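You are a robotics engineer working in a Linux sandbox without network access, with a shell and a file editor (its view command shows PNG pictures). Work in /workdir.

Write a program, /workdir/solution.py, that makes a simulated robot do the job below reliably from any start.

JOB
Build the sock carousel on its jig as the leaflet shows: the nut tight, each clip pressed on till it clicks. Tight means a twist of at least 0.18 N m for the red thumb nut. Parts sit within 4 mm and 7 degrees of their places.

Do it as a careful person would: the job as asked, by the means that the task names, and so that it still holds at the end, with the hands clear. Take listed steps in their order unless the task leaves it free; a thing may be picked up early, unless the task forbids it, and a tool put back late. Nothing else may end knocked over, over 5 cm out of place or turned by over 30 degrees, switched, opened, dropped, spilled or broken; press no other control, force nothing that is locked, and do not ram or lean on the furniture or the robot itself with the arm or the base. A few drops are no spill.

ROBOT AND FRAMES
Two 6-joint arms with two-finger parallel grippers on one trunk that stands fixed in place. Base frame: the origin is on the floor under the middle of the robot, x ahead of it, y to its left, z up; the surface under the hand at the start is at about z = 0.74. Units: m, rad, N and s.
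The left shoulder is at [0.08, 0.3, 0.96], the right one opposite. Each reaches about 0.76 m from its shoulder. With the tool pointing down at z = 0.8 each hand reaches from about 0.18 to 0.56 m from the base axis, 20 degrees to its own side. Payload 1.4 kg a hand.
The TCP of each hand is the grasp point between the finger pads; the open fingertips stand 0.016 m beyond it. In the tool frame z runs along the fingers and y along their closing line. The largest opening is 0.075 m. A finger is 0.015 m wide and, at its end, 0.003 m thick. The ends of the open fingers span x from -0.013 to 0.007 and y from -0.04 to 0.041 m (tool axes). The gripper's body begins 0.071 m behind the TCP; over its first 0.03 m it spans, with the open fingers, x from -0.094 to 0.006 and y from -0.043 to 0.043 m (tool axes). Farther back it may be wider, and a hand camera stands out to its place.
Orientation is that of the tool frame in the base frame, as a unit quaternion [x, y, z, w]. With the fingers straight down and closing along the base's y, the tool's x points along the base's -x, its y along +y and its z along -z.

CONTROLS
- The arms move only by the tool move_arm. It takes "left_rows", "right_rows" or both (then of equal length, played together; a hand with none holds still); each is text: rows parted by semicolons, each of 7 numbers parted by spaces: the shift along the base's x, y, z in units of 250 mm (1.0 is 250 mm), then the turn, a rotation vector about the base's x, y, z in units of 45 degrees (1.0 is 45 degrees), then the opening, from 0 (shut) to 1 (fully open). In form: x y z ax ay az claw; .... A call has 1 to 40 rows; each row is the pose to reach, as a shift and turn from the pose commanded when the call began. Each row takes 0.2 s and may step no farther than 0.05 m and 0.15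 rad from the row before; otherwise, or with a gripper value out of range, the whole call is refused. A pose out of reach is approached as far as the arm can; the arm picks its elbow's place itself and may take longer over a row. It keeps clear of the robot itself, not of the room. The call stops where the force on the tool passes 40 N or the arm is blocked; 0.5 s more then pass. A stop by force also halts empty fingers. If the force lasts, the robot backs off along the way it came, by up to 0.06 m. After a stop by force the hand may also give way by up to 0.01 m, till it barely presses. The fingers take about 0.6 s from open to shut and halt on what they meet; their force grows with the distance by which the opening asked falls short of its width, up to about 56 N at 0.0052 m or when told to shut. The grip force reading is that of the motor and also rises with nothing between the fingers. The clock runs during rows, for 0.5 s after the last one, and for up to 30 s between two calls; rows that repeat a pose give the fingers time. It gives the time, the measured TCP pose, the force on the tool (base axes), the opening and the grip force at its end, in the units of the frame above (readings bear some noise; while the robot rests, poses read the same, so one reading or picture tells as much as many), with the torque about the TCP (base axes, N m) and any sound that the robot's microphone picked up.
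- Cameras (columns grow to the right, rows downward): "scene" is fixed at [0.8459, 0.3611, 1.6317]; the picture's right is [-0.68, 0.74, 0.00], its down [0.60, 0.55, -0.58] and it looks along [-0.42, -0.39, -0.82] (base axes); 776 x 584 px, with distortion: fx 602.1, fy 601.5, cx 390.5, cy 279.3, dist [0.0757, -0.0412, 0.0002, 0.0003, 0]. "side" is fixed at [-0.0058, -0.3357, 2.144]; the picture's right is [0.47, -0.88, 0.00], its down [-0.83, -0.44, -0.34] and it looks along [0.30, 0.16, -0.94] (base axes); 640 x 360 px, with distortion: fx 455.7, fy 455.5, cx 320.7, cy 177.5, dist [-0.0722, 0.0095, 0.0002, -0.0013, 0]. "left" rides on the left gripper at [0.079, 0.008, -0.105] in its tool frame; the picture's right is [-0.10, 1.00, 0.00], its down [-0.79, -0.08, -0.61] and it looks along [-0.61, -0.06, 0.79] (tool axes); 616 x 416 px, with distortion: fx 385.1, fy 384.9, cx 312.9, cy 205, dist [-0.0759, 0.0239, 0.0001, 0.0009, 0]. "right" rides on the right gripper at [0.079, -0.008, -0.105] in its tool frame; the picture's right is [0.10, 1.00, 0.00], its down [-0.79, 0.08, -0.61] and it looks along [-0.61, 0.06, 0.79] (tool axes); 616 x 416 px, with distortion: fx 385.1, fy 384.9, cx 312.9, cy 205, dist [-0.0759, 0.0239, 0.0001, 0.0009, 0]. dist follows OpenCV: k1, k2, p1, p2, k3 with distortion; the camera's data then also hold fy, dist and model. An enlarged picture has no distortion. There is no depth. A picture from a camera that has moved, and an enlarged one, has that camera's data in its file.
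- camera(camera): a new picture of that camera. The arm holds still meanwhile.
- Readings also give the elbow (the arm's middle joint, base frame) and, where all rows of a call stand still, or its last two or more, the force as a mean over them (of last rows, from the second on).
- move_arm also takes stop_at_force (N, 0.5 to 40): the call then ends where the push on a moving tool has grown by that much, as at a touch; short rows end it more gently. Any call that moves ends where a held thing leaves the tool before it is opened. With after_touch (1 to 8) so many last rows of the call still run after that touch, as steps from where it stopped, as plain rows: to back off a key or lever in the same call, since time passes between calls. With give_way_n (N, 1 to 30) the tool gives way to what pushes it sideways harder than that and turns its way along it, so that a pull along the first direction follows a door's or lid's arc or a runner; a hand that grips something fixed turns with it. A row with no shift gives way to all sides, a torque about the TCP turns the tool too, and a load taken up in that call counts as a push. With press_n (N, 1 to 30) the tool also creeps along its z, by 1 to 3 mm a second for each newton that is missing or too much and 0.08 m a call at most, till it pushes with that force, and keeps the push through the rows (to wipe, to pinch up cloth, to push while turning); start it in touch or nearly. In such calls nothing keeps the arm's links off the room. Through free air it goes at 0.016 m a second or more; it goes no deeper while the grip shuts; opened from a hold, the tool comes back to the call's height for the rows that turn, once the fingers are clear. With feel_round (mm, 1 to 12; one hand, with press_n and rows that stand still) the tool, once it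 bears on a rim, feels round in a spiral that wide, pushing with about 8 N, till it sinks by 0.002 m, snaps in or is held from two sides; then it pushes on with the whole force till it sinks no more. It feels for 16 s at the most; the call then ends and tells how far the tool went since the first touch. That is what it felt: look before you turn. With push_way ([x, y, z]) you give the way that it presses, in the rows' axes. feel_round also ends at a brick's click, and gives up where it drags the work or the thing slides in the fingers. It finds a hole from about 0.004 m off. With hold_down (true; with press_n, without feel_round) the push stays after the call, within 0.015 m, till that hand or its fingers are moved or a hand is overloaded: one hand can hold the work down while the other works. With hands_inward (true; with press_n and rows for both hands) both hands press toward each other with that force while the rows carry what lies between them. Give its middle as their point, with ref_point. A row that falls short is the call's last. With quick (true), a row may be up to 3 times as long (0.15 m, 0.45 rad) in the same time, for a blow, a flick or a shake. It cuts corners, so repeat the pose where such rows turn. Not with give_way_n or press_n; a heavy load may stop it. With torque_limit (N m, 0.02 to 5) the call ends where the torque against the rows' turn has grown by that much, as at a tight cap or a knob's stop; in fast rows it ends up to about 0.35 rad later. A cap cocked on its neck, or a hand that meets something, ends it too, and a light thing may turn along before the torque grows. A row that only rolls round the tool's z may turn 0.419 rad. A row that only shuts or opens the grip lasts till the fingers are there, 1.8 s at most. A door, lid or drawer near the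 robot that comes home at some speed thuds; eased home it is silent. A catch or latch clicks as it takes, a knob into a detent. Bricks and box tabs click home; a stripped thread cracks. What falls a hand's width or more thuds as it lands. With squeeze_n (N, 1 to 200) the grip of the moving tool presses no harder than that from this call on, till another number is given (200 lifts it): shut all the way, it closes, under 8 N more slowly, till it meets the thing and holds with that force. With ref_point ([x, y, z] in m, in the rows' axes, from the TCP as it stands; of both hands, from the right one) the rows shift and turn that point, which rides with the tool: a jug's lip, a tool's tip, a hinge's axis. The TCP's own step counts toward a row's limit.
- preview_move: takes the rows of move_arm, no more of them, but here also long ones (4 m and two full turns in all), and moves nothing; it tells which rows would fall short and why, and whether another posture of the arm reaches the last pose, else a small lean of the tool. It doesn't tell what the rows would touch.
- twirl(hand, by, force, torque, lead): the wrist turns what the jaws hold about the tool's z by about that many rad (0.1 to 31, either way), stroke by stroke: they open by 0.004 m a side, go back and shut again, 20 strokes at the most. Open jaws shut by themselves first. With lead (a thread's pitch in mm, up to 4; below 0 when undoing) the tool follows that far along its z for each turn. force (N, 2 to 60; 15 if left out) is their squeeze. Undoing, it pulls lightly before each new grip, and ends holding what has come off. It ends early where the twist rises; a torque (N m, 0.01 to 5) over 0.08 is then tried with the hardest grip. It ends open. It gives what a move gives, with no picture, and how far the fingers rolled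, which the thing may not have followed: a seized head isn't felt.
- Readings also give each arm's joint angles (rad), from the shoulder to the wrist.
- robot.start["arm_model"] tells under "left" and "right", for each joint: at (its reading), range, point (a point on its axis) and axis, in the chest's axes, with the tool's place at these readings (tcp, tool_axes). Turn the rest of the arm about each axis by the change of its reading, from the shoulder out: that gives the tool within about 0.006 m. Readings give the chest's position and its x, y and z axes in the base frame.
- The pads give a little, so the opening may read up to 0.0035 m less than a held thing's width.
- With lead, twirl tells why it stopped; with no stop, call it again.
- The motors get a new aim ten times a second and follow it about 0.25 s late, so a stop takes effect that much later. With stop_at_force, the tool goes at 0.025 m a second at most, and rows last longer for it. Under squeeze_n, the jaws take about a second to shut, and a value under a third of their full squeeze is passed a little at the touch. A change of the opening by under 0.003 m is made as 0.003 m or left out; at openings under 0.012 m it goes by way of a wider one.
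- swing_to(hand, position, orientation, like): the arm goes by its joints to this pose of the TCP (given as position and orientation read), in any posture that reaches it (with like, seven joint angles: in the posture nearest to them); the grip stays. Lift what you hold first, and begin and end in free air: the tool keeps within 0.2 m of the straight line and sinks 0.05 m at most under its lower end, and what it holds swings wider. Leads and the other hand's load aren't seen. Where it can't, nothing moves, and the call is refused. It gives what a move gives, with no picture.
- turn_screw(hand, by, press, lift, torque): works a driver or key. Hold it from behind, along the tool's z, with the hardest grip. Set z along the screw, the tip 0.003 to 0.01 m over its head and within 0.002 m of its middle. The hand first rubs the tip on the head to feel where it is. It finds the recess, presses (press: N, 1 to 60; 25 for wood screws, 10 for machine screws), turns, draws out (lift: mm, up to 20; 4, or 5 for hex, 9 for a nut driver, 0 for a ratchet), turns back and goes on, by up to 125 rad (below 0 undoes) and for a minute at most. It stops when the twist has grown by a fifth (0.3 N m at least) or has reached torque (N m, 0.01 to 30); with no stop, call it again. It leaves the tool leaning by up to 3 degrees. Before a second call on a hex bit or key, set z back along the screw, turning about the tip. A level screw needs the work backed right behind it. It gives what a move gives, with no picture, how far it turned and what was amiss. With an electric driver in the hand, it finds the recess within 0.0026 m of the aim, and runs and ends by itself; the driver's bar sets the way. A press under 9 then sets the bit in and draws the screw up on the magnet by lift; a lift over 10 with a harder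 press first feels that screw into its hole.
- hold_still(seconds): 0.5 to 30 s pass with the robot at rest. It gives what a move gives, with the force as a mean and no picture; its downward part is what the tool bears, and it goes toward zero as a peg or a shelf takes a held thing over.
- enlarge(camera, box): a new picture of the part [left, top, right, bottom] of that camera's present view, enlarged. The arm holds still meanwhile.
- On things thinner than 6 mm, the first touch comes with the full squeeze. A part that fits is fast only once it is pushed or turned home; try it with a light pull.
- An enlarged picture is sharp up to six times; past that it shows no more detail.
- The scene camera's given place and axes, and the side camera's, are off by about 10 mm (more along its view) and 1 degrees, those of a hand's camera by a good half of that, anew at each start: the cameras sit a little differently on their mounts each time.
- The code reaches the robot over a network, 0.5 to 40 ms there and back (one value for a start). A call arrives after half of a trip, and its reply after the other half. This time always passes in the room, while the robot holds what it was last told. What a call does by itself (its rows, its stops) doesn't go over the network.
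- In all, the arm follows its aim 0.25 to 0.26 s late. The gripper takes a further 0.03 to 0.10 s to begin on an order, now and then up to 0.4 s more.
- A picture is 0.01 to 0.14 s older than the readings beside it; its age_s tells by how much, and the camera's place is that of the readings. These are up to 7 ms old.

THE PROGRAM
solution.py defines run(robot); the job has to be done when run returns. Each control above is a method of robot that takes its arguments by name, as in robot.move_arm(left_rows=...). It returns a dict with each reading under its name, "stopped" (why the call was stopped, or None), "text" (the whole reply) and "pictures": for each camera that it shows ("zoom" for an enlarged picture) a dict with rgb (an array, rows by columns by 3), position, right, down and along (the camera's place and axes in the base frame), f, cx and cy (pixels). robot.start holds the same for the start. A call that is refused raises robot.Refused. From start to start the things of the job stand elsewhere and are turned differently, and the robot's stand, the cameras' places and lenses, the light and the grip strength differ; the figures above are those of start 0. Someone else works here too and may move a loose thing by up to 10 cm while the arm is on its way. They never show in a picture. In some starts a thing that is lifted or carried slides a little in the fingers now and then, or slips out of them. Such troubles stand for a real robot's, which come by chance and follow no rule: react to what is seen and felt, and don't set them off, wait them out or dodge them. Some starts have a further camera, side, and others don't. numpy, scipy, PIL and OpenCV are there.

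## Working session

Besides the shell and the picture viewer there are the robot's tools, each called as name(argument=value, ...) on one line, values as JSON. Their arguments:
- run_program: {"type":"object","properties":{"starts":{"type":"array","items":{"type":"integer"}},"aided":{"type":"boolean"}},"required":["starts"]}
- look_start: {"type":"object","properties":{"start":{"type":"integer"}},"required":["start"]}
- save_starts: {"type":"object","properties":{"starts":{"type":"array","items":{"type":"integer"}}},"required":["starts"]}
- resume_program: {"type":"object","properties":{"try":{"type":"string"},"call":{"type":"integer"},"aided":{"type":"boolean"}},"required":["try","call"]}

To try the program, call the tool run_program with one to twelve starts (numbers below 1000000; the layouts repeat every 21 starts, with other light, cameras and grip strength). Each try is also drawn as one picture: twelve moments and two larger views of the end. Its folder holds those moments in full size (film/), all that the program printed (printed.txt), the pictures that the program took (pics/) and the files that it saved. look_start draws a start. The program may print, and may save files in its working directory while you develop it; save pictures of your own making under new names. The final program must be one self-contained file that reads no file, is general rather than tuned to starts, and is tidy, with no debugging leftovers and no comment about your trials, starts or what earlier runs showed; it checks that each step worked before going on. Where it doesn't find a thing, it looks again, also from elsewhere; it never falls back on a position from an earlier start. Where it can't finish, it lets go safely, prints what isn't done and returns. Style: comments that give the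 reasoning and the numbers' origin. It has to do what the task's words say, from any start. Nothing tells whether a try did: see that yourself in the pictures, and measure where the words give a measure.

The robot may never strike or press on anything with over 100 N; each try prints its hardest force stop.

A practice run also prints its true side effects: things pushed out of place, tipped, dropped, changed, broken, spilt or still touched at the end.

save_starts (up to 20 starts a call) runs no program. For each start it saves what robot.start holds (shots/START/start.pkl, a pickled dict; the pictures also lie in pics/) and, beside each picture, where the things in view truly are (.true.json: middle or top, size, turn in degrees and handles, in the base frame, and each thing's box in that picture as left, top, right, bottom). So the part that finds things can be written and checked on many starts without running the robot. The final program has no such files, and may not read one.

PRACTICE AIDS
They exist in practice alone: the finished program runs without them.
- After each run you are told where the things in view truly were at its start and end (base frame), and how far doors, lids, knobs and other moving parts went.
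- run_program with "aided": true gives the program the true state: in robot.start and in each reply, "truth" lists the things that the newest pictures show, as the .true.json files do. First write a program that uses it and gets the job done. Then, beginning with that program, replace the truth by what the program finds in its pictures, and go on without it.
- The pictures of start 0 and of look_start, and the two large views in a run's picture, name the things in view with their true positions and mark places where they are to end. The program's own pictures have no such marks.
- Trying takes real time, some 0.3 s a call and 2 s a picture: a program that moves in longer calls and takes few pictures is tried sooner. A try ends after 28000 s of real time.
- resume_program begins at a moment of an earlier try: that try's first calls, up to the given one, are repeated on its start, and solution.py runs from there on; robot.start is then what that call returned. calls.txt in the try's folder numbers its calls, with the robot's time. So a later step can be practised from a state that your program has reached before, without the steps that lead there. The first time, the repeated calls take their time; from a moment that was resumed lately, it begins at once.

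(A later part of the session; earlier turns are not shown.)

```bash
cd /workdir && cat src/75_parts.py
```

```text
# ---------------------------------------------------------------- finding the parts

def colour_map(view, colour):
    """How surely each pixel has a part's colour, from 0 to 1. The limits lie midway between the
    parts' tints and those of the table and the wood, in light and in shadow."""
    light, red, yellow = view.tones.transpose(2, 0, 1)
    if colour == "green":
        return ramp(-red, 0.12, 0.26) * ramp(yellow, -0.15, -0.03)
    if colour == "blue":
        return ramp(-yellow, 0.12, 0.26) * ramp(-red, 0.08, 0.2)
    if colour == "red":
        return ramp(red - 0.6 * yellow, 0.22, 0.4)
    if colour == "yellow":
        return ramp(yellow - 1.25 * red, 0.25, 0.42) * ramp(red, -0.12, -0.02) * ramp(yellow, 0.3, 0.45)
    return ramp(-np.hypot(red, yellow), -0.3, -0.2) * ramp(light, 4.3, 4.7)


def silhouette(view, shape, place, grow=0):
    mask = np.zeros(view.rgb.shape[:2], np.uint8)
    for piece in shape.pieces:
        seen = apply(inv(view.pose) @ place, piece)
        if seen[:, 2].min() > 0.005:
            cv2.fillConvexPoly(mask, cv2.convexHull(np.clip(view.pixels(seen), -3e4, 3e4).round().astype(np.int32)), 1)
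    return cv2.dilate(mask, np.ones((2 * grow + 1, 2 * grow + 1), np.uint8)) > 0


def level_moves(kind, place):
    """A lattice of small shifts and turns of a part on a level top, in the part's own axes."""
    steps = np.arange(-9, 9.1, 1.5) * MM
    if kind.round or kind.stands(place):
        return grid_of(steps, steps, *[[0]] * 4) @ both(place)
    yaws = np.arange(-4, 5) * 2 * MM / (kind.high - kind.middle).max()
    along = rot(Z * heading(place[:3, :3] @ kind.length))
    return grid_of(np.arange(-13.5, 14, 1.5) * MM, steps[1:-1], [0], [0], [0], yaws) @ both(along.T @ place[:3, :3])


class Finder(Cell):
    """Keeps the list of parts in step with what the pictures show."""

    def on_jig(self, spots):
        return (spots[..., 2] > JIG_TOP - 20 * MM) & (np.linalg.norm((spots - self.jig[:3, 3])[..., :2], axis=-1) < 0.135)

    def support(self, spots, inset=0.0):
        """The height of what a thing lies on, at a spot or many."""
        on_board = np.all(np.abs(apply(inv(self.board), spots)[..., :2]) < BOARD.corners.max(axis=0)[:2] - inset, axis=-1)
        return np.where(self.on_jig(spots), JIG_TOP, TABLE + BOARD_TOP * MM * on_board)

    def uneven(self, spot):
        """Whether a part with its middle here could lean on the board's edge, on a peg or on an arm."""
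        x, y, _ = apply(inv(self.board), spot)
        return abs(x) < 0.175 and abs(y) < 0.094 or self.on_jig(spot)

    def screens(self, view):
        """The big things that may hide a part from a camera, in the room's frame; the jig comes first."""
        things = [(RIM, self.jig), (STAND, self.jig), (LEAFLET, self.leaflet), (SHELF, np.eye(4))]
        if view.camera in SIDE:
            things.append((hand_shape(view.opening), view.pose @ inv(self.calibration.mount(view.camera))))
        return things

    def fit_part(self, view, kind, guess, spread, schedule, without=(), roam=False):
        """Lays a part on the edges of a view. spread is given for a shift and a turn about its
        middle, in the guess's own axes. Returns its place and how well it fits, from 0 to 1."""
        centre, back, eye = guess @ pose(kind.middle), pose(-kind.middle), inv(view.pose)
        blockers = self.blockers(view, without) + [(RIM, eye @ self.jig, 1 * MM)] * int(centre[2, 3] < JIG_TOP - 20 * MM)
        target = (view, kind.shape, lambda x: eye @ centre @ twist(x) @ back, blockers)
        if roam:
            centre = centre @ twist(search_edges([target], level_moves(kind, guess), 1.5 * MM))
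        if not kind.round and not kind.stands(guess):
            # The long edges tell nothing about the place along them: that is searched for.
            centre = centre @ twist(fit_edges([target], spread, schedule[:2], spacing=3.0)[0])
            centre = centre @ twist(search_edges([target], np.outer(np.arange(-14, 15) * MM, np.r_[kind.length, 0, 0, 0]), MM))
            schedule = schedule[1:]
        x, _, (score,) = fit_edges([target], spread, schedule, spacing=3.0)
        place = centre @ twist(x) @ back
        return place, score + self.evidence(view, kind, place)

    def evidence(self, view, kind, place):
        """What the faces of a part add to the score of its edges."""
        if kind is ARM:
            # An arm's two ends differ in little else than the hole, which is darker than all round it by
            # 0.7 or more; a peg's shaded side is so by 0.55 at most.
            points = apply(place, np.array([(x, y, ARM_TOP) for x, y in ((0, 0), (6, 0), (-6, 0), (0, 5.3), (0, -5.3))]) * MM)
            if place[2, 2] < 0.8 or not self.in_sight(view, points, 2).all():
                return 0.0
            light = sample(view.tones, view.project(points)[:, None])[:, 0, 0]
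            return 0.2 * float(ramp(light[1:].min() - light[0], 0.45, 0.75)) - 0.1
        total, eye = 0.0, unit(apply(inv(place), view.pose[:3, 3]) - kind.middle)
        for normal, across, sign in ((X, Y, -1), (Y, X, 1)) if kind in CLIPS else ():
            # A clip's flat faces are plain, while its sides show the gap between the jaws.
            grid = grid_of(np.linspace(0.33, 0.8, 12) * kind.high[2], np.linspace(-0.5, 0.5, 9) * kind.high[0])
            points = apply(place, grid[:, :1] * Z + grid[:, 1:] * across + np.sign(eye @ normal) * normal * 0.88 * kind.high[0])
            rows = self.in_sight(view, points, 2).reshape(12, 9).all(axis=1)
            if rows.sum() > 3:
                tones = sample(view.tones, view.project(points).reshape(12, 9, 2)[rows])
                busy = ramp(np.median(np.linalg.norm(np.ptp(tones, axis=1), axis=1)), 0.12, 0.4)
                total += 0.08 * sign * (2 * busy - 1) * ramp(abs(eye @ normal), 0.25, 0.5)
        return float(total)

    def propped(self, view, kind, place):
        """The ways in which a part that looks like this may lie on or against something 12 mm high,
        as the board and the arms are: level or pitched, and nearer or farther along the line of sight."""
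        middle = apply(place, kind.middle)
        ray, length = unit(middle - view.pose[:3, 3]), place[:3, :3] @ kind.length
        ground = (JIG_TOP if self.on_jig(middle) else TABLE) + apply(kind.rests[0], kind.middle)[2]
        poses = [(0, 0), (6, 0), (12, 0)] + [(rise, way * pitch) for rise, pitch in ((6, 12), (9, 24), (16, 12)) for way in (1, -1) if kind in CLIPS]
        for rise, pitch in poses:
            # Turned about this axis, its length keeps its direction in the picture.
            axis = unit(np.cross(ray, length))
            axes = min((rot(axis * a) @ place[:3, :3] for a in np.arange(-45, 46) * DEG),
                       key=lambda axes: abs((axes @ kind.length)[2] - np.sin(pitch * DEG)))
            level = kind.levelled(pose(rotation=axes))[:3, :3]
            axes = level if kind.round else rot(np.cross(level @ kind.length, axes @ kind.length)) @ level
            yield pose(middle + ray * (ground + rise * MM - middle[2]) / min(ray[2], -0.3), axes) @ pose(-kind.middle)

    def grounded(self, view, kind, place):
        """A part's size in a picture tells its distance only to some 5 mm. This slides it along the
        line of sight to the nearest place where it touches what is under it."""
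        ray, slides = unit(apply(place, kind.middle) - view.pose[:3, 3]), np.arange(-8, 14, 0.5) * MM
        points = apply(place, kind.balls[:, :3]) + slides[:, None, None] * ray
        above = (points[..., 2] - self.support(points, 2.5 * MM)).min(axis=1)
        return pose(ray * slides[np.argmin((above / (1.5 * MM)) ** 2 + (slides / (5 * MM)) ** 2)]) @ place

    def resting_spread(self, kind, place, height=1.2):
        """How far a fit may take a part from a resting place, in the part's axes."""
        leaning = not kind.stands(place) and self.uneven(apply(place, kind.middle))
        room = np.diag([4 * MM, 4 * MM, (5 if leaning else height) * MM] + [(8 if leaning else 0.7) * DEG] * 2 + [(0.01 if kind.round else 10) * DEG]) ** 2
        return both(place.T) @ room @ both(place)

    def colour_share(self, view, kind, place, colours=None):
        """The share of a part's body that is in sight, and how much of that has its colour."""
        points = apply(place, kind.body)
        shown = self.in_sight(view, points, 3)
        colours = colour_map(view, kind.colour).astype(np.float32) if colours is None else colours
        return shown.mean(), sample(colours, view.project(points[shown])[:, None]).mean() if shown.any() else 0.0

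    def settle_on(self, view, kind, spot, yaw):
        """The resting place near a spot and heading, either way round, that fits a view best."""
        fits = []
        for rest in kind.rests:
            for flip in (0,) if kind.round else (0, np.pi):
                guess = pose((*spot[:2], self.support(spot)), rot(Z * (yaw + flip))) @ rest
                fits.append(self.fit_part(view, kind, guess, self.resting_spread(kind, guess), view.reaches(spot, (4, 2.5, 1.2, 0))))
        place, score = max(fits, key=lambda fit: fit[1])
        return self.grounded(view, kind, place) if self.uneven(spot) else place, score

    def blob_guesses(self, view, kind, colours, unknown):
        """Spots and headings at which a part's body would cover its colour best, blob by blob."""
        count, labels, stats, centres = cv2.connectedComponentsWithStats((colours > 0.5).astype(np.uint8))
        height = apply(kind.rests[0], kind.middle)[2]
        flat = apply(kind.rests[0], kind.body)
        length, width = np.ptp(apply(kind.rests[0], kind.shape.corners), axis=0)[:2] / 2
        around = np.array([(x, y * (width + 5 * MM), height) for x in np.linspace(-length, length, 8) for y in (1, -1)]
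                          + [(x * (length + 4 * MM), y * width / 2, height) for x in (1, -1) for y in (-1, -0.3, 0.3, 1)])
        for k in 1 + np.argsort(-stats[1:, 4]):
            spot = view.on_level(centres[k], JIG_TOP + height)
            high = norm((spot - self.jig[:3, 3])[:2]) < 0.126
            spot = spot if high else view.on_level(centres[k], TABLE + height)
            scale = view.f / norm(spot - view.pose[:3, 3])
            if view.rays(centres[k])[2] > -0.4 or not self.on_table(spot) or stats[k, 4] < 1.1 * length * width * scale ** 2:
                continue
            pixels = np.argwhere(labels == k)[:, ::-1]
            spots = view.on_level(pixels[self.random.integers(len(pixels), size=250)], self.support(spot) + height) - height * Z
            best, maybe = None, colours + 0.5 * unknown[int(high)]
            for yaw in [0] if kind.round else np.arange(0, 180, 5) * DEG:
                inner, outer = (view.project(spots[:, None] + p @ rot(Z * yaw).T) for p in (flat, around))
                score = sample(maybe, inner).mean(axis=1) - 0.6 * sample(colours, outer).mean(axis=1)
                if best is None or score.max() > best[0]:
                    best = score.max(), spots[score.argmax()], yaw
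            if best[0] > 0.4:
                yield best[1:]

    def disc_guesses(self, view, colours):
        """The white disc hardly stands out from the table; its dark hole does."""
        cell = 1.5 * MM
        xs, ys = np.arange(-0.26, 0.4, cell), np.arange(-0.65, 0.7, cell)
        spots = apply(self.table, grid_of(xs, ys, [12 * MM])).reshape(len(xs), len(ys), 3)
        uv = np.clip(view.project(spots), -9, 9999)
        light, plain = sample(view.tones, uv)[..., 0], (sample(colours, uv) * view.inside(uv)).astype(np.float32)
        radius = np.hypot(*np.mgrid[-16:17, -16:17]) * cell / MM

        def mean(image, inner, outer):
            ring = ((radius >= inner) & (radius < outer)).astype(np.float32)
            return cv2.filter2D(image, -1, ring / ring.sum())

        score = (mean(light, 6.5, 10.5) - mean(light, 0, 3.5)) * (mean(plain, 7, 22) > 0.85)
        for _ in range(3):
            i, j = np.unravel_index(score.argmax(), score.shape)
            if score[i, j] > 0.12 and self.in_sight(view, spots[i, j][None])[0]:
                yield spots[i, j] - 12 * MM * Z, 0.0
            score[max(i - 12, 0):i + 13, max(j - 12, 0):j + 13] = 0

    def observe(self, view):
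        """Drops the loose parts that a view shows to be gone, finds anew those that it shows
        better than any view before, and adds those that are new."""
        masks = [silhouette(view, shape, place, 2) for shape, place in self.screens(view)]
        hidden = np.any(masks[2:], axis=0)
        for kind in KINDS:
            if len(self.fitted(kind)) == kind.count:
                continue
            colours = (colour_map(view, kind.colour) * ~hidden).astype(np.float32)
            # What can't be seen of a part on the table, and of one on the jig.
            unknown = [(mask * (1 - colours)).astype(np.float32) for mask in (np.any(masks, axis=0), hidden)]
            doubted = []
            for part in self.loose(kind):
                distance = norm(part.middle - view.pose[:3, 3])
                shown, colour = self.colour_share(view, kind, part.place, colours)
                if shown > 0.5 and distance < 0.6 and (colour < 0.3 or shown ** 2 * view.f / distance > 1.1 * part.sharp):
                    self.parts.remove(part)
                    doubted.append((part, colour))
            for part in self.parts:
                if part.kind is kind:
                    colours[silhouette(view, kind.shape, part.place, 3)] = 0
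            found = []
            for _ in range(3):
                guesses = self.disc_guesses(view, colours) if kind is DISC else self.blob_guesses(view, kind, colours, unknown)
                added = [part for part in (self.add_part(view, kind, colours, *guess) for guess in guesses) if part]
                for part in added:
                    colours[silhouette(view, kind.shape, part.place, 3)] = 0
                found += added
                if not added or kind.count == 1:
                    break
            for part, colour in doubted:
                again = min(found, key=lambda p: norm(p.middle - part.middle), default=None)
                if again and norm(again.middle - part.middle) < 25 * MM:
                    found.remove(again)
                    part.place, part.sharp = again.place, again.sharp
                    self.parts[self.parts.index(again)] = part
                elif colour > 0.3 and kind is not DISC and not self.overlaps(part):
                    self.parts.append(part)
        self.trace("seen", view, [(p.kind.shape, p.place) for p in self.parts], [len(self.loose(k)) for k in KINDS])

    def overlaps(self, part):
        """Whether a part would fill the same room as a known one of its kind."""
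        body = apply(part.place, part.kind.body)
        return any((solid.distance(body) < 1 * MM).mean() > 0.2 for other in self.parts if other.kind is part.kind for solid in other.solids())

    def add_part(self, view, kind, colours, spot, yaw):
        distance = norm(spot - view.pose[:3, 3])
        if distance > 0.62:
            return None
        place, score = self.settle_on(view, kind, spot, yaw)
        part = Part(kind, place)
        shown, colour = self.colour_share(view, kind, place, colours)
        if self.overlaps(part) or shown < (0.3 if kind is ARM else 0.55) or colour < 0.55 or score < 0.25:
            return None
        part.sharp = shown ** 2 * view.f / distance
        self.parts.append(part)
        return part

    def loose(self, kind):
        held = [hand.held for hand in self.hands.values()]
        return [part for part in self.parts if part.kind is kind and not part.fitted and part not in held]

    def fitted(self, kind):
        return [part for part in self.parts if part.kind is kind and part.fitted]

    def on_table(self, spot, margin=-0.02):
        x, y, _ = apply(inv(self.table), spot)
        return -0.235 + margin < x < 0.43 - margin and abs(y) < 0.7 - margin

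    def in_sight(self, view, spots, border=12):
        """Which spots a view shows, with no finger, jig, leaflet or shelf before them."""
        shown = view.inside(view.project(spots), border) & (apply(inv(view.pose), spots)[:, 2] > 0.05)
        for shape, place in self.screens(view):
            shown[shown] = ~shape.hides(apply(inv(place), view.pose[:3, 3]), apply(inv(place), spots[shown]), 1 * MM)
        return shown

    # ------------------------------------------------------------ looking about

    def outlook(self, hand, q, opening=0.0):
        """The view, without a picture, that a hand's camera would have in a posture."""
        view = copy.copy(hand.any_view)
        view.q, view.opening, view.pose = q, opening, self.calibration.tool(hand.name, q) @ self.calibration.mount(hand.name)
        return view

    def outlooks(self, hand, aims, distances, each):
        """Views to be had from free postures in which a hand's camera looks at one of the aims."""
        postures = np.vstack([self.viewpoints(hand, aim, distances, 12 * each)[:each] for aim in aims])
        if len(postures):
            postures = postures[self.room_at(hand, postures, hand_balls(hand.name, 0), self.obstacles()) > 0.035]
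        return [self.outlook(hand, q) for q in postures]

    def look_from(self, view):
        hand = self.hands[view.camera]
        hand.opening = 0.0
        self.travel(hand, view.q, 30 * MM)
        return hand.look()

    def spots(self, xs, ys):
        """Spots 2 cm apart, in a part of the table's frame, where something could lie in view."""
        spots = apply(self.table, grid_of(np.arange(*xs, 0.02), np.arange(*ys, 0.02), [6 * MM]))
        spots[np.linalg.norm((spots - self.jig[:3, 3])[:, :2], axis=1) < 0.12, 2] = JIG_TOP + 6 * MM
        ahead, aside, _ = apply(inv(self.leaflet), spots).T
        return spots[((ahead < 0) | (np.abs(aside) > 0.22)) & ((spots[:, 0] > 0.15) | (np.abs(spots[:, 1]) > 0.44))]

    def tour(self, spots, weights=1.0):
        """Yields pictures that look down on the spots from about 0.35 m, till all are seen."""
        views = [view for hand in self.hands.values()
                 for view in self.outlooks(hand, spots[self.random.integers(len(spots), size=50)], (0.3, 0.45), 3)]
        for view in views:
            rays = spots - view.pose[:3, 3]
            distance = np.linalg.norm(rays, axis=1)
            view.shown = self.in_sight(view, spots, 25) & (distance < 0.56) & (-rays[:, 2] > 0.62 * distance)
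        todo = np.ones(len(spots), bool)
        while views := [view for view in views if (view.shown & todo).sum() >= 5]:
            view = max(views, key=lambda v: ((v.shown & todo) * weights).sum() / (2 + np.abs(v.q - self.hands[v.camera].q).max()))
            yield self.look_from(view)
            todo &= ~view.shown

    def close_up(self, points, landmarks=None):
        """A picture from above, and from near by, that shows as many of the points as can be."""
        middle = points.mean(axis=0)
        views = [view for hand in self.hands.values() for view in self.outlooks(hand, [middle], (0.2, 0.42), 60)]
        if not views:
            raise Trouble("a place can't be looked at")

        def worth(view):
            ray = middle - view.pose[:3, 3]
            return (8 * self.in_sight(view, points).mean() + (landmarks is not None and self.in_sight(view, landmarks).mean())
                    - 3 * unit(ray)[2] - 2 * norm(ray) - 0.2 * np.abs(view.q - self.hands[view.camera].q).max())

        return self.look_from(max(views, key=worth))

    def survey(self):
        """Calibrates both arms on the jig, and finds all that lies round it."""
        self.locate_jig()
        views = []
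        for hand in sorted(self.hands.values(), key=lambda hand: norm(arm_base(hand.name) - self.jig[:3, 3])):
            views += self.calibrate(hand)
            self.travel(hand, self.PARKED)
        fixed = self.fixed_views()
        for view in fixed:
            self.sight_jig(view)
        for view in fixed + views:
            view.pose = self.calibration.camera(view)
        self.leaflet, a = find_leaflet(fixed, self.jig[:3, 3])
        self.place_board(fixed + views[::2])
        views = list(self.tour(self.spots((-0.23, 0.32), (-0.48, 0.57))))
        self.place_board(fixed + [view for view in views if self.in_sight(view, apply(self.board, BOARD.corners)).mean() > 0.4])
        self.trace("fixed", fixed[0], [(LEAFLET, self.leaflet), (BOARD, self.board), (RIM, self.jig)], a, self.jig[:3, 3] / MM, (inv(self.table) @ self.board)[:2, 3] / MM)
        while views:
            self.observe(views.pop(0))
        self.hub, self.surveyed = self.jig, True

    def place_board(self, views):
        """The board lies square to the table, and so tells how that is turned."""
        self.board, _ = find_board(views, self.jig[:3, 3])
        self.table = pose((*self.jig[:2, 3], TABLE), self.board[:3, :3])

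    def search(self, kind, radius, wanted):
        """Looks about, first round the place where a part was last seen, till that many of its kind are known."""
        spots = self.spots((-0.23, 0.43), (-0.68, 0.69))
        distances = np.linalg.norm((spots - self.last_seen)[:, :2], axis=1)
        near = distances < max(radius, np.sort(distances)[50])
        views = self.tour(spots[near], 0.02 + np.exp(-(distances[near] / 0.15) ** 2))
        while sum(part.kind is kind for part in self.parts) < wanted and (view := next(views, None)):
            self.observe(view)

    def find(self, kind):
        for _ in range(3):
            if not self.loose(kind):
                self.search(kind, np.inf, len(self.fitted(kind)) + 1)
        if not self.loose(kind):
            raise Lacking(f"no further {kind.name} is to be found")
```

```bash
cd /workdir && cat src/80_plan.py src/45_things.py
```

```text
# ---------------------------------------------------------------- choosing grasps

# The middle of a pad's contact, and the corners of a fingertip, in the tool's frame.
PAD = np.array([0.5, 0, 10]) * MM
TIP = np.array([(6.2, 0, 15.5), (-4.5, 0, 15.5), (-17.9, 0, 2.4)]) * MM
HOVER = 40 * MM
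# The turn that the nut gets in the grasp that has brought it.
FIRST_STROKE = 40 * DEG


def lowest_tip(tool, opening):
    return apply(tool, TIP)[:, 2].min() - abs(tool[2, 1]) * (opening / 2 + 3 * MM)


def grips_on(kind, place, rough):
    """Where a part at rest can be taken: a point, a closing line and the width there (in the
    part's frame), the height that the fingertips stay above, a cost, and by how many degrees
    the closing line may be swivelled and tilted off that line. Rough grips are good enough to
    carry a part, but not to fit it."""
    floor = apply(place, kind.shape.corners)[:, 2].min()
    level = [axis for axis in (X, Y, Z) if abs((place[:3, :3] @ axis)[2]) < 0.5]
    round_about = [rot(Z * a) @ X for a in np.arange(0, 180, 15) * DEG]
    # A tilt has to leave the upper fingertip 2.5 mm under the part's top when the lower one is on the floor.
    swivel, tilt = (45, 24) if rough else (0, 0)
    if kind.round:
        point, width, under, tilt = (8.5, 25.5, 4, tilt / 2) if kind is DISC else (11, 28, 3 if rough else 5, tilt * 2 / 3)
        return [(point * MM * Z, axis, width * MM, floor + under * MM, 0, 0, tilt) for axis in round_about]
    if kind is ARM:
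        # Near the hole, the push on the pin has little lever to turn the arm in the fingers.
        spots = [(x, abs(x - 53) / 120) for x in (0, 22, 37, 66, 85, 110)] if rough else [(x, (x - 22) / 60) for x in (22, 29, 37, 66, 80)]
        return ([(np.array([x, 0, 5.5]) * MM, axis, (13.8 if axis is Y else 11) * MM, floor, cost, swivel, tilt / 2)
                 for x, cost in spots for axis in level if axis is not X]
                + [(np.array([INNER_PEG, 0, 16]) * MM, axis, 5 * MM, floor + ARM_TOP * MM, 0.6, 0, 0) for axis in round_about if rough])
    if kind.stands(place):
        shares, tilt = ((0.5, 0), (0.62, 0.3)), 0
    else:
        shares = ((0.5, 0), (0.72, 0.1), (0.3, 0.1), (0.11, 0.3)) if rough else ((0.72, 0), (0.6, 0.15), (0.45, 0.4), (0.25, 0.7))
    return [(share * kind.high[2] * Z, axis, 2 * kind.high[0] - 1.5 * MM, floor, cost, swivel, tilt)
            for share, cost in shares for axis in level if axis is not Z] + [(kind.middle, Z, kind.high[2], floor, 0.4, 0, 0)] * (rough and level[-1] is Z)


def grasps_of(kind, place, rough=False):
    """Grasps on a part, leaning about the closing line by any angle that may be of use. In the
    part's frame, tool is the hand's pose once the part is held, and before its pose as the fingers
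    close; they differ where the fingers come askew and square the part between them."""
    place = kind.levelled(place)
    grasps, back = [], inv(place)
    for point, axis, width, floor, cost, most_swivel, most_tilt in grips_on(kind, place, rough):
        centre = apply(place, point)
        for way in (1, -1):
            line = way * place[:3, :3] @ axis
            upright, along = aimed(-Z + (Z @ line) * line, np.cross(line, -Z)), unit(np.cross(line, Z))
            for swivel, tilt in grid_of(*(np.unique(np.linspace(-most, most, 7)) * DEG for most in (most_swivel, most_tilt))):
                askew = pose(centre) @ turn(Z, swivel) @ turn(along, tilt) @ pose(-centre)
                # Coming askew, a 15 mm wide finger has to pass a corner of the part.
                span = (width + 15 * MM * abs(np.sin(swivel))) / np.cos(swivel) + 9 * MM * abs(np.sin(tilt))
                up = askew[:3, :3] @ Z
                for lean in np.arange(-48, 49, 6) * DEG:
                    axes = rot(line * lean) @ upright
                    tool = pose(centre - axes @ PAD, axes)
                    before = askew @ tool
                    tool[2, 3] += max(floor + 1.5 * MM - lowest_tip(tool, 0), 0)
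                    before[:3, 3] += up / up[2] * max(floor + 1.5 * MM - lowest_tip(before, (span + 8 * MM) * bool(tilt)), 0)
                    tool = back @ tool
                    # With the camera on the far side from an arm's hole, the fingers hide the pin.
                    blind = kind is ARM and tool[0, 0] > 0 and not rough
                    # The camera looks 35 degrees off the fingers; with more lean that way it sees the part edge on.
                    grazing = ramp(-lean, 20 * DEG, 48 * DEG)
                    grasps.append(SimpleNamespace(kind=kind, tool=tool, before=back @ before, width=width, span=span, lean=lean,
                                                  swivel=swivel, tilt=tilt, squared=back @ askew @ place,
                                                  cost=cost + 0.3 * lean ** 2 + 0.6 * (blind + grazing) + 1.2 * swivel ** 2 + 8 * tilt ** 2))
    return grasps


def with_margin(balls):
    """The farther a point is from the fingertips, the less exactly its place is known."""
    return balls + np.outer(0.5 * MM + 0.05 * np.maximum(15 * MM - balls[:, 2], 0), [0, 0, 0, 1])


def backed(tool, distance):
    return tool @ shift(z=-distance)


def cheapest(plans, good=1.0):
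    """The first of the plans that is good enough, or else the cheapest; None if there is none."""
    best = None
    for plan in filter(None, plans):
        best = plan if best is None or plan.cost < best.cost else best
        if best.cost < good:
            break
    return best


class Planner(Finder):
    """Chooses a hand and a grasp that serve both to take a part and to put it in its place."""

    def effort(self, hand, tools):
        """How awkward poses are for an arm; the more so near one that has failed before."""
        cost = strain(self.calibration.rough_joints(hand.name, tools))
        for tool in (tool for other, tool in self.shunned if other is hand):
            near = np.linalg.norm(tools[..., :3, 3] - tool[:3, 3], axis=-1) < 15 * MM
            cost = cost + 1.0 * near * ((tools[..., :3, :3] * tool[:3, :3]).sum(axis=(-2, -1)) > 1 + 2 * np.cos(20 * DEG))
        return cost

    def rooms_for(self, hand, tools, balls, solids):
        """The clearance of a hand and its arm in each pose, also from the arm itself; -1 where it can't reach."""
        postures = self.calibration.rough_joints(hand.name, tools)
        rooms, some = np.full(tools.shape[:-2], -1.0), np.isfinite(strain(postures))
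        balls, postures = carried(tools[some], balls), postures[some]
        rooms[some] = np.min([clearance(balls, solids), clearance(arm_balls(hand.name, postures), solids) - 12 * MM,
                              own_room(hand.name, postures, balls)], axis=0)
        return rooms

    def room_for(self, hand, tools, balls, solids):
        return self.rooms_for(hand, np.array(tools), balls, solids).min()

    def opening_for(self, hand, tool, width, solids):
        """The widest useful opening with which the fingers pass the neighbours on their way in
        or out, and the cost of the squeeze. None if there is no room."""
        way = [backed(tool, d * HOVER) for d in (0, 0.2, 0.5, 1)]
        for spare, cost in ((8, 0), (6, 0.1), (4, 0.4), (2.5, 1.0)):
            opening = width + 2 * spare * MM
            balls = with_margin(hand_balls(hand.name, opening))
            if self.room_for(hand, way, balls, solids) > 0:
                # What merely is under the fingertips doesn't count as near.
                near = clearance(carried(shift(z=3 * MM) @ tool, balls), solids)
                return opening, cost + 0.6 * float(1 - ramp(near, 0, 3 * MM))
        return None, np.inf

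    def way_out(self, hand, tool, grasp, solids):
        """A shift that takes a gripped part clear: straight up, or else back along the fingers."""
        balls = np.vstack([with_margin(hand_balls(hand.name, grasp.width)), carried(inv(grasp.tool), grasp.kind.balls)])
        away = unit((tool[:3, 3] - self.jig[:3, 3]) * [1, 1, 0])
        for way in (Z, -tool[:3, 2], unit(Z + away), unit(Z + X), unit(0.5 * Z + away), unit(0.5 * Z + X)):
            if self.room_for(hand, [pose(way * d * HOVER) @ tool for d in (0.3, 0.6, 1)], balls, solids) > -0.5 * MM:
                return way * HOVER
        return None

    def take_effort(self, hand, places, grasps):
        tools = np.asarray(places)[..., None, :, :] @ np.array([g.before for g in grasps])
        return self.effort(hand, tools) + self.effort(hand, backed(tools, HOVER)) + [g.cost for g in grasps]

    def rough_grasps(self, part):
        """The best few of the many rough grasps on a part for which a hand has room."""
        grasps, solids, chosen = grasps_of(part.kind, part.place, True), self.obstacles([part]), []
        # The part needs room to swing round, too; the first solids are the table and the robot.
        swung = part.place @ np.array([grasp.squared for grasp in grasps]) @ pose(part.kind.middle)
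        balls = carried(pose(-part.kind.middle), part.kind.balls[::4])
        room = min(clearance(carried(part.place, part.kind.balls), solids[1:]), 0) - 2 * MM
        swings = clearance(carried(swung, balls), solids[1:]) > room
        for hand in self.hands.values():
            costs, found = np.where(swings, self.take_effort(hand, part.place, grasps), np.inf), []
            order = np.argsort(costs)[:np.isfinite(costs).sum()]
            shut, wide = (with_margin(hand_balls(hand.name, opening))[::3] for opening in (0, WIDEST))
            for some in np.array_split(order, len(order) // 200 + 1) if len(order) else []:
                tools = part.place @ np.array([grasps[i].before for i in some])
                shares = np.array([(grasps[i].span + 5 * MM) / WIDEST for i in some])[:, None, None]
                free = clearance(carried(tools, shut + shares * (wide - shut)), solids, MM) > 0
                found += [grasps[i] for i, tool in zip(some[free], tools[free]) if self.opening_for(hand, tool, grasps[i].span, solids)[0]]
                if len(found) > 60:
                    break
            chosen += found
        return chosen

    def put_effort(self, hand, goals, grasps):
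        tools = np.asarray(goals)[:, None] @ np.array([g.tool for g in grasps])
        costs = self.effort(hand, tools) + self.effort(hand, shift(z=HOVER) @ tools)
        if grasps[0].kind is NUT and goals[0][2, 3] > JIG_TOP:
            # With more lean the camera doesn't see the stud under the nut, or the fingers don't hold it level.
            costs += [0 if -25 * DEG < g.lean < 7 * DEG else np.inf for g in grasps]
            costs += self.effort(hand, (np.asarray(goals) @ turn(Z, -FIRST_STROKE))[:, None] @ np.array([g.tool for g in grasps]))
        return costs

    def plan(self, part, place, goals, prices=0.0, then=None, limit=5.0, grasps=None):
        """The cheapest way to take a part from a place to one of the goals, or None.

        prices are the goals' own costs. then(goal) gives the cost of what is to follow, where
        the price was only a first guess at it."""
        solids, grasps = self.obstacles([part]), grasps or grasps_of(part.kind, place)
        prices, options = np.broadcast_to(prices, len(goals)), []
        for hand in self.hands.values():
            first = self.take_effort(hand, place, grasps)
            some = np.flatnonzero(first < limit)
            if len(some):
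                costs = first[some] + self.put_effort(hand, goals, [grasps[i] for i in some]) + prices[:, None]
                options += [(costs[j, i], hand, some[i], j) for j, i in np.argwhere(costs < limit)]
        options.sort(key=lambda option: option[0])
        takes, sequels, best, tried = {}, {}, None, 0
        for cost, hand, i, j in options:
            if cost >= limit - 0.1 or tried > (60 if best else 600):
                break
            grasp = grasps[i]
            if (hand, i) not in takes:
                opening, extra = self.opening_for(hand, place @ grasp.before, grasp.span, solids)
                out = self.way_out(hand, place @ grasp.before, grasp, solids) if opening else None
                takes[hand, i] = opening, out, np.inf if out is None else extra + 0.3 * (1 - out[2] / HOVER)
            opening, out, extra = takes[hand, i]
            cost += extra
            if cost + sequels.get(j, 0) >= limit:
                continue
            tried += 1
            if self.room_for(hand, [shift(z=d * HOVER) @ goals[j] @ grasp.tool for d in (0, 0.4, 1)],
                             with_margin(hand_balls(hand.name, grasp.width)), solids) < 0:
                continue
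            release, extra = self.opening_for(hand, goals[j] @ grasp.tool, grasp.width, solids)
            cost += extra / 2
            if then and cost < limit and j not in sequels:
                sequels[j] = max(then(goals[j]) - prices[j], 0)
            cost += sequels.get(j, 0)
            if cost < limit:
                limit = cost
                best = SimpleNamespace(cost=cost, hand=hand, part=part, place=place, grasp=grasp, opening=opening, out=out,
                                       goal=goals[j], release=release, final=then is None)
        return best

    def plan_via(self, part, stops, goals, rough=False):
        """A plan to set a part down at one of the stops, from which it can be taken to a goal."""
        first = self.rough_grasps(part) if rough else grasps_of(part.kind, part.place)
        if not len(stops) or not len(goals) or not first:
            return None
        grasps = grasps_of(part.kind, stops[0])
        prices = np.min([self.take_effort(hand, stops, grasps) + self.put_effort(hand, goals, grasps).min(axis=0)
                         for hand in self.hands.values()], axis=(0, 2))

        def then(stop):
            sequel = self.plan(part, stop, goals)
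            return sequel.cost if sequel else np.inf

        return self.plan(part, part.place, stops, prices, then, 8.0, first)

    def open_spots(self, solids):
        """Spots on the bare table, within easy reach and well clear of the solids."""
        spots = grid_of(np.arange(0.26, 0.56, 0.04), np.arange(-0.56, 0.57, 0.04), [TABLE + 10 * MM])
        room = clearance(np.c_[spots, 0 * spots[:, 0]][:, None], solids, 0.1)
        return spots[(room > 0.035) & [self.on_table(s, 0.07) for s in spots]]

    def table_stops(self, part, rest=None):
        """Places on the table where a part can be laid."""
        kind, solids = part.kind, self.obstacles([part])[1:]
        rest = kind.nearest_rest(part.place) if rest is None else rest
        spots = self.random.permutation(self.open_spots(solids))[:40]
        stops = np.array([on_table(x, y, yaw) @ rest for x, y, _ in spots for yaw in np.arange(0, 360, 30) * DEG]).reshape(-1, 4, 4)
        return stops[clearance(carried(stops, kind.balls), solids) > 0.022]

    def rim_stops(self, part):
        """Free places on the jig's rim, between the arms, where a clip can be stood up."""
        stops = np.array([self.jig @ turn(Z, (k + 0.5) * SLOT_TURN + aside * DEG) @ shift(r * MM) @ turn(Z, yaw * DEG)
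                          for k in range(5) for r, aside in ((112, -10), (112, 10), (88, 0)) for yaw in range(0, 360, 15)])
        others = [s for other in self.parts if other is not part for s in other.solids()]
        return stops[clearance(carried(stops, part.kind.balls), others) > 12 * MM]

    def shoves(self, part):
        """The pushes, of up to 50 mm, that have a free way and bring a part nearer to the open table:
        for each its direction (three numbers), its length and what it gains."""
        solids, lengths = self.obstacles([part])[1:], np.arange(0, 51, 10) * MM
        spots = self.open_spots(solids)
        for way in (rot(Z * a * DEG) @ X for a in range(0, 360, 20)):
            room = clearance(carried(np.array([pose(way * length) @ part.place for length in lengths]), part.kind.balls), solids)
            length = lengths[np.argmin(np.r_[room > min(room[0], 8 * MM) - 1 * MM, False]) - 1]
            before, after = (np.linalg.norm(spots - part.middle - way * d, axis=1).min(initial=1.0) for d in (0, length))
            if length > 15 * MM and (before - after > 0.3 * length or after < 0.03):
                yield *way, length, before - after

    def shove_path(self, part, way, length, angles, share, berth):
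        """The poses of a push, from above its start to above its end. It meets the part at a share of
        the way from its middle to its end. The fingertips come down a berth away from it; with no
        berth they come down on it, and drag it."""
        kind, points = part.kind, apply(part.place, part.kind.balls[:, :3])
        spot = apply(part.place, kind.middle + share * kind.length * (kind.high - kind.middle))
        if berth:
            spots = spot - np.outer(np.arange(0, 130, 2) * MM, way)
            beside = (np.abs(apply(inv(part.place), spots) - kind.middle) > kind.high - kind.middle).any(axis=1)
            spot, floor = spots[beside.argmax()] - berth * way, points[:, 2].min()
        else:
            floor = points[np.linalg.norm((points - spot)[:, :2], axis=1) < 10 * MM, 2].max(initial=spot[2])
        tool = turn(Z, angles[0]) @ turn(Y, angles[1]) @ turn(Z, angles[2]) @ pose(rotation=DOWN) @ pose(-TIP[:2].mean(axis=0))
        start = pose((*spot[:2], floor + 3 * MM - lowest_tip(tool, 0))) @ tool
        middle, end = (pose(way * s * (max(berth - 5 * MM, 0) + length)) @ start for s in (0.5, 1))
        return [backed(start, HOVER), backed(start, 12 * MM), start, middle, end, backed(end, HOVER)]

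    def plan_shove(self, part, hand, drag):
        """A plan to push or drag a part with the shut fingertips, which reach where a grasp has no room.
        Such places are narrow, so the best of some random tries are varied till they fit."""
        shoves, solids, balls = np.array(list(self.shoves(part))), self.obstacles([part]), with_margin(hand_balls(hand.name, 0))
        if not len(shoves):
            return None
        # A try: which push, the share of its length, three angles of the tool, the place along the part, the berth.
        low, high = np.array([(0, len(shoves) - 0.01), (0.5, 1), (-4, 4), (0, 70 * DEG), (-4, 4), (-0.8, 0.8), (0, 0) if drag else (8 * MM, 35 * MM)]).T
        tries = self.random.uniform(low, high, (3000, 7))
        for spread in (0.08, 0.05, 0.03, 0.02, 0.01, 0.005, 0.003):
            pushes, some = shoves[tries[:, 0].astype(int)], balls[::4] if spread > 0.01 else balls
            paths = np.array([self.shove_path(part, push[:3], push[3] * t[1], t[2:5], *t[5:]) for push, t in zip(pushes, tries)])
            rooms = np.minimum(self.rooms_for(hand, paths, some, solids).min(axis=1), clearance(carried(paths[:, :3], some), part.solids()).min(axis=1))
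            # Fingers that lean over the part press it down rather than along, and a push near its end only turns it.
            overhang = 1.0 if drag else 2 * np.maximum(-(paths[:, 0, :3, 2] * pushes[:, :3]).sum(axis=1), 0)
            costs = (np.minimum(self.effort(hand, paths).max(axis=1), 9) + overhang + np.abs(tries[:, 5])
                     - pushes[:, 4] * tries[:, 1] / 0.03 + np.maximum(2 * MM - rooms, 0) / MM)
            best = np.argsort(costs)[:25]
            k, shifts = best[0], pushes[:, :3] * pushes[:, 3:4] * tries[:, 1:2]
            varied = tries[best] + spread * (high - low) * self.random.normal(size=(16, 25, 7))
            tries = np.vstack([tries[best], *np.clip(varied, low, high)])
        return SimpleNamespace(cost=costs[k], hand=hand, path=paths[k], drag=drag, shift=shifts[k]) if rooms[k] > 0 else None


# ---------------------------------------------------------------- the things, measured from pictures (mm)

TABLE = 0.74
JIG_TOP = TABLE + 80 * MM
SLOT_TURN = 72 * DEG
PIN_RADIUS, PIN_TOP, STUD_TOP = 21.0, 9.0, 33.0
# How far the hub can turn clockwise in the jig's key.
HUB_STOP = -3.5 * DEG

# The jig's frame: the origin in the middle of the hub's plate, x along one of its five slots.
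HUB = Shape([post(30, -7.5, 0, n=40), post(3.9, 0, STUD_TOP, chamfer=1)]
            + [apply(turn(Z, k * SLOT_TURN), post(3, 0, PIN_TOP, PIN_RADIUS, n=16)) for k in range(5)]
            + [apply(turn(Z, (k + 0.5) * SLOT_TURN), prism([(14, 0), (29.8, 10.4), (29.8, -10.4)], 0, 5.6))
               for k in range(5)])
# The rim's edges are chamfered, and show 2 mm below its top.
RIM = Shape([post(128.2, -10.4, -2, n=96)], [(circle(65.9, -2, n=64), Z)])
STAND = Shape([post(100, -80, -10)])
SHELF = Shape([block(-90, 165, -437, 437, 817, 880)])

# The leaflet's frame: the origin under the middle of its lower edge, x away from the reader.
LEAFLET_LEAN = turn(Y, 30 * DEG)
LEAFLET = Shape([apply(shift(z=8 * MM) @ LEAFLET_LEAN, block(0, 3, -210, 210, 0, 305))])
BOARD_TOP = 12.0
BOARD = Shape([block(-145, 145, -64, 64, 0, BOARD_TOP)])


def fingers(opening, top=5):
    """Both fingers in the tool's frame, down to their top-th section. A section gives its z, the
    x of the back edge, and the y of the inner face and of the outer face in front and behind."""
    sections = [(15, -4.5, 0.1, 2.8, 2.8), (2.4, -17.9, 0.4, 5, 4.5), (-12, -26.7, 0.7, 7.6, 7.7),
                (-27.2, -37.4, 1, 13.9, 14.6), (-46, -70, 1.3, 21.8, 18.4), (-56, -94, 1.5, 25.5, 22)][:top + 1]
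    rings = [[(6.2, inner, z), (6.2, front, z), (back, inner, z), (back, behind, z)]
             for z, back, inner, front, behind in sections]
    return [(np.array(a + b) * MM + Y * opening / 2) * [1, side, 1] for side in (1, -1) for a, b in zip(rings, rings[1:])]


@functools.lru_cache(maxsize=None)
def hand_shape_mm(opening):
    return Shape(fingers(opening * MM) + [block(-94, 10, -65, 65, -100, -54)])


def hand_shape(opening):
    """The fingers and the gripper's front, as they stand in the way of their own camera."""
    return hand_shape_mm(round(opening / MM))


class Solid:
    """A box, or a cylinder along its z, that the robot keeps clear of. Sizes are in mm."""

    def __init__(self, place, low, high, cylinder=False):
        low, high = np.array(low) * MM, np.array(high) * MM
        self.place, self.half, self.cylinder = place @ pose((low + high) / 2), (high - low) / 2, cylinder

    def at(self, place):
        return Solid(place @ self.place, -self.half / MM, self.half / MM, self.cylinder)

    def distance(self, points):
        p = np.abs((points - self.place[:3, 3]) @ self.place[:3, :3])
        if self.cylinder:
            a, b = np.hypot(p[..., 0], p[..., 1]) - self.half[0], p[..., 2] - self.half[2]
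            return np.hypot(np.maximum(a, 0), np.maximum(b, 0)) + np.minimum(np.maximum(a, b), 0)
        a, b, c = np.moveaxis(p - self.half, -1, 0)
        outside = np.sqrt(np.maximum(a, 0) ** 2 + np.maximum(b, 0) ** 2 + np.maximum(c, 0) ** 2)
        return outside + np.minimum(np.maximum(np.maximum(a, b), c), 0)


def solid_box(x0, x1, y0, y1, z0, z1):
    return Solid(np.eye(4), (x0, y0, z0), (x1, y1, z1))


def solid_post(radius, z0, z1, x=0.0, y=0.0):
    return Solid(np.eye(4), (x - radius, y - radius, z0), (x + radius, y + radius, z1), True)


TINT = {"green": np.array([0, -1, 0]), "red": np.array([0, 1, -0.4]), "yellow": np.array([0, -0.6, 0.8]), "blue": np.array([0, -0.4, -0.9])}


class Kind:
    """A kind of part. Its origin is the lower mouth of its hole, with z up as it is fitted."""

    def __init__(self, name, colour, count, shape, solids, rests):
        self.name, self.colour, self.count, self.shape, self.solids = name, colour, count, shape, solids
        self.low, self.high = shape.corners.min(axis=0), shape.corners.max(axis=0)
        self.middle = (self.low + self.high) / 2
        # Balls that stand for the part when it is carried: its corners, and points along its edges.
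        ends = shape.corners[shape.edges]
        points = (ends[:, :1] + np.linspace(0, 1, 16)[:, None] * (ends[:, 1:] - ends[:, :1])).reshape(-1, 3)
        points = points[np.unique((points / (6 * MM)).round(), axis=0, return_index=True)[1]]
        self.balls = np.c_[points, np.zeros(len(points))]
        # Points spread through its body, where a picture has to show its colour.
        cloud = grid_of(*(np.linspace(a, b, max(5, int((b - a) / (3 * MM))) + 2)[1:-1] for a, b in zip(self.low, self.high)))
        inside = np.any([(cloud @ p[:, :3].T + p[:, 3]).max(axis=1) < -1 * MM for p in shape.planes], axis=0)
        self.body = cloud[inside][np.random.default_rng(0).permutation(inside.sum())[:60]]
        # The ways it can rest on a level top: its middle over the origin, its length along x.
        self.rests = []
        for rest in rests:
            rest = rest @ pose(-self.middle)
            self.rests.append(shift(z=-apply(rest, shape.corners)[:, 2].min()) @ rest)
        self.length = np.eye(3)[np.argmax(self.high - self.low)]
        self.round = self.high[0] - self.low[0] == self.high[1] - self.low[1] > self.high[2]

    def stands(self, place):
        return abs(place[2, :3] @ self.length) > 0.85

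    def nearest_rest(self, place):
        return min(self.rests, key=lambda rest: norm(np.abs(rest[2, :3]) - np.abs(place[2, :3])))

    def levelled(self, place):
        """The place turned about the part's middle into the nearest way of resting."""
        ups = [Z] + [rest[2, :3] * [side, side, 1] for rest in self.rests for side in (1, -1)]
        up = max(ups, key=lambda up: up @ place[2, :3])
        return place @ pose(self.middle) @ turn(unit(np.cross(up, place[2, :3])), angle_between(up, place[2, :3])) @ pose(-self.middle)


def clip_kind(colour, length, socket, hole, half_width, sections):
    body = np.array([(a * half, b * half_width, z) for a in (1, -1) for b in (1, -1) for z, half in sections]) * MM
    shape = Shape([post(socket, 0, 9.9, n=24), body], [(circle(hole, 0), -Z)], TINT[colour])
    # Lying, it rests on its socket and near the tip of its jaws.
    return Kind(colour + " clip", colour, 5, shape,
                [solid_post(socket, 0, 10), solid_box(-sections[0][1], sections[0][1], -half_width, half_width, 10, length)],
                [turn(Y, 93 * DEG), turn(Y, 91 * DEG) @ turn(Z, 90 * DEG)])


# An arm's head, round its hole, is a little higher than its bar.
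ARM_TOP, HEAD_TOP = 11.2, 12.0
INNER_PEG, OUTER_PEG, PEG_TOP = 51.4, 102.6, 20.0
ARM = Kind("arm", "green", 5,
           Shape([block(-8.5, 115.5, -6.95, 6.95, 0, ARM_TOP), post(2.5, ARM_TOP, PEG_TOP, INNER_PEG, n=16, chamfer=1),
                  post(3.5, ARM_TOP, PEG_TOP, OUTER_PEG, n=16, chamfer=1)],
                 [(circle(3.65, ARM_TOP), Z), (circle(3.65, 0), -Z), (np.array([(9.1, -6.5, ARM_TOP), (9.1, 6.5, ARM_TOP)]) * MM, Z)], TINT["green"]),
           [solid_box(-9, 115, -7, 7, 0, ARM_TOP), solid_post(2.5, ARM_TOP, 20, INNER_PEG), solid_post(3.5, ARM_TOP, 20, OUTER_PEG)],
           [np.eye(4)])
DISC = Kind("clamp disc", "white", 1, Shape([post(27.7, 0, 4, n=40), post(12.8, 4, 12, n=32)], [(circle(4.6, 12), Z), (circle(4.6, 0), -Z)]),
            [solid_post(28, 0, 4), solid_post(13, 4, 12)], [np.eye(4)])
NUT = Kind("thumb nut", "red", 1, Shape([post(7.6, 0, 6, n=24), post(14, 6, 16, n=32)], [(circle(4.2, 16), Z), (circle(4.2, 0), -Z)], TINT["red"]),
           [solid_post(7.6, 0, 6), solid_post(14, 6, 16)], [np.eye(4)])
# A clip's x stands on its two flat faces; the sections give its z and half its thickness there.
YELLOW = clip_kind("yellow", 47, 6.5, 2.65, 5.85, [(12.9, 6.05), (39.6, 5.0), (47, 2.35)])
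BLUE = clip_kind("blue", 56, 8.3, 3.7, 7.5, [(12.8, 7.7), (46.3, 6.4), (56, 3.1)])
CLIPS = [YELLOW, BLUE]
KINDS = [ARM, DISC, NUT] + CLIPS

JIG_SOLIDS = [solid_post(130, -12, 0), solid_post(117, -80, -12), solid_post(31.5, 0, 6), solid_post(24, 0, 9), solid_post(4, 0, 35)]
LEAFLET_SOLIDS = [solid_box(0, 6, -215, 215, -10, 310).at(shift(z=8 * MM) @ LEAFLET_LEAN), solid_box(0, 190, -215, 215, 0, 10),
                  solid_box(90, 190, -150, 150, 0, 160)]
BOARD_SOLIDS = [solid_box(-145, 145, -64, 64, 0, BOARD_TOP)] + [solid_post(3.5, BOARD_TOP, 21, x, y)
                                                               for x in range(-116, 117, 58) for y in (-36, 36)]
# The walls behind the table and to its right, from the jig's middle.
WALL_SOLIDS = [solid_box(570, 900, -900, 900, 0, 1500), solid_box(-300, 900, -1100, -760, 0, 1500)]
# The robot's own shelf, with 5 mm to spare since the arm refuses to come near it, and the mast on it.
TRUNK_SOLIDS = [solid_box(-90, 170, -442, 442, 812, 885), solid_post(45, 880, 1800, -20)]
```

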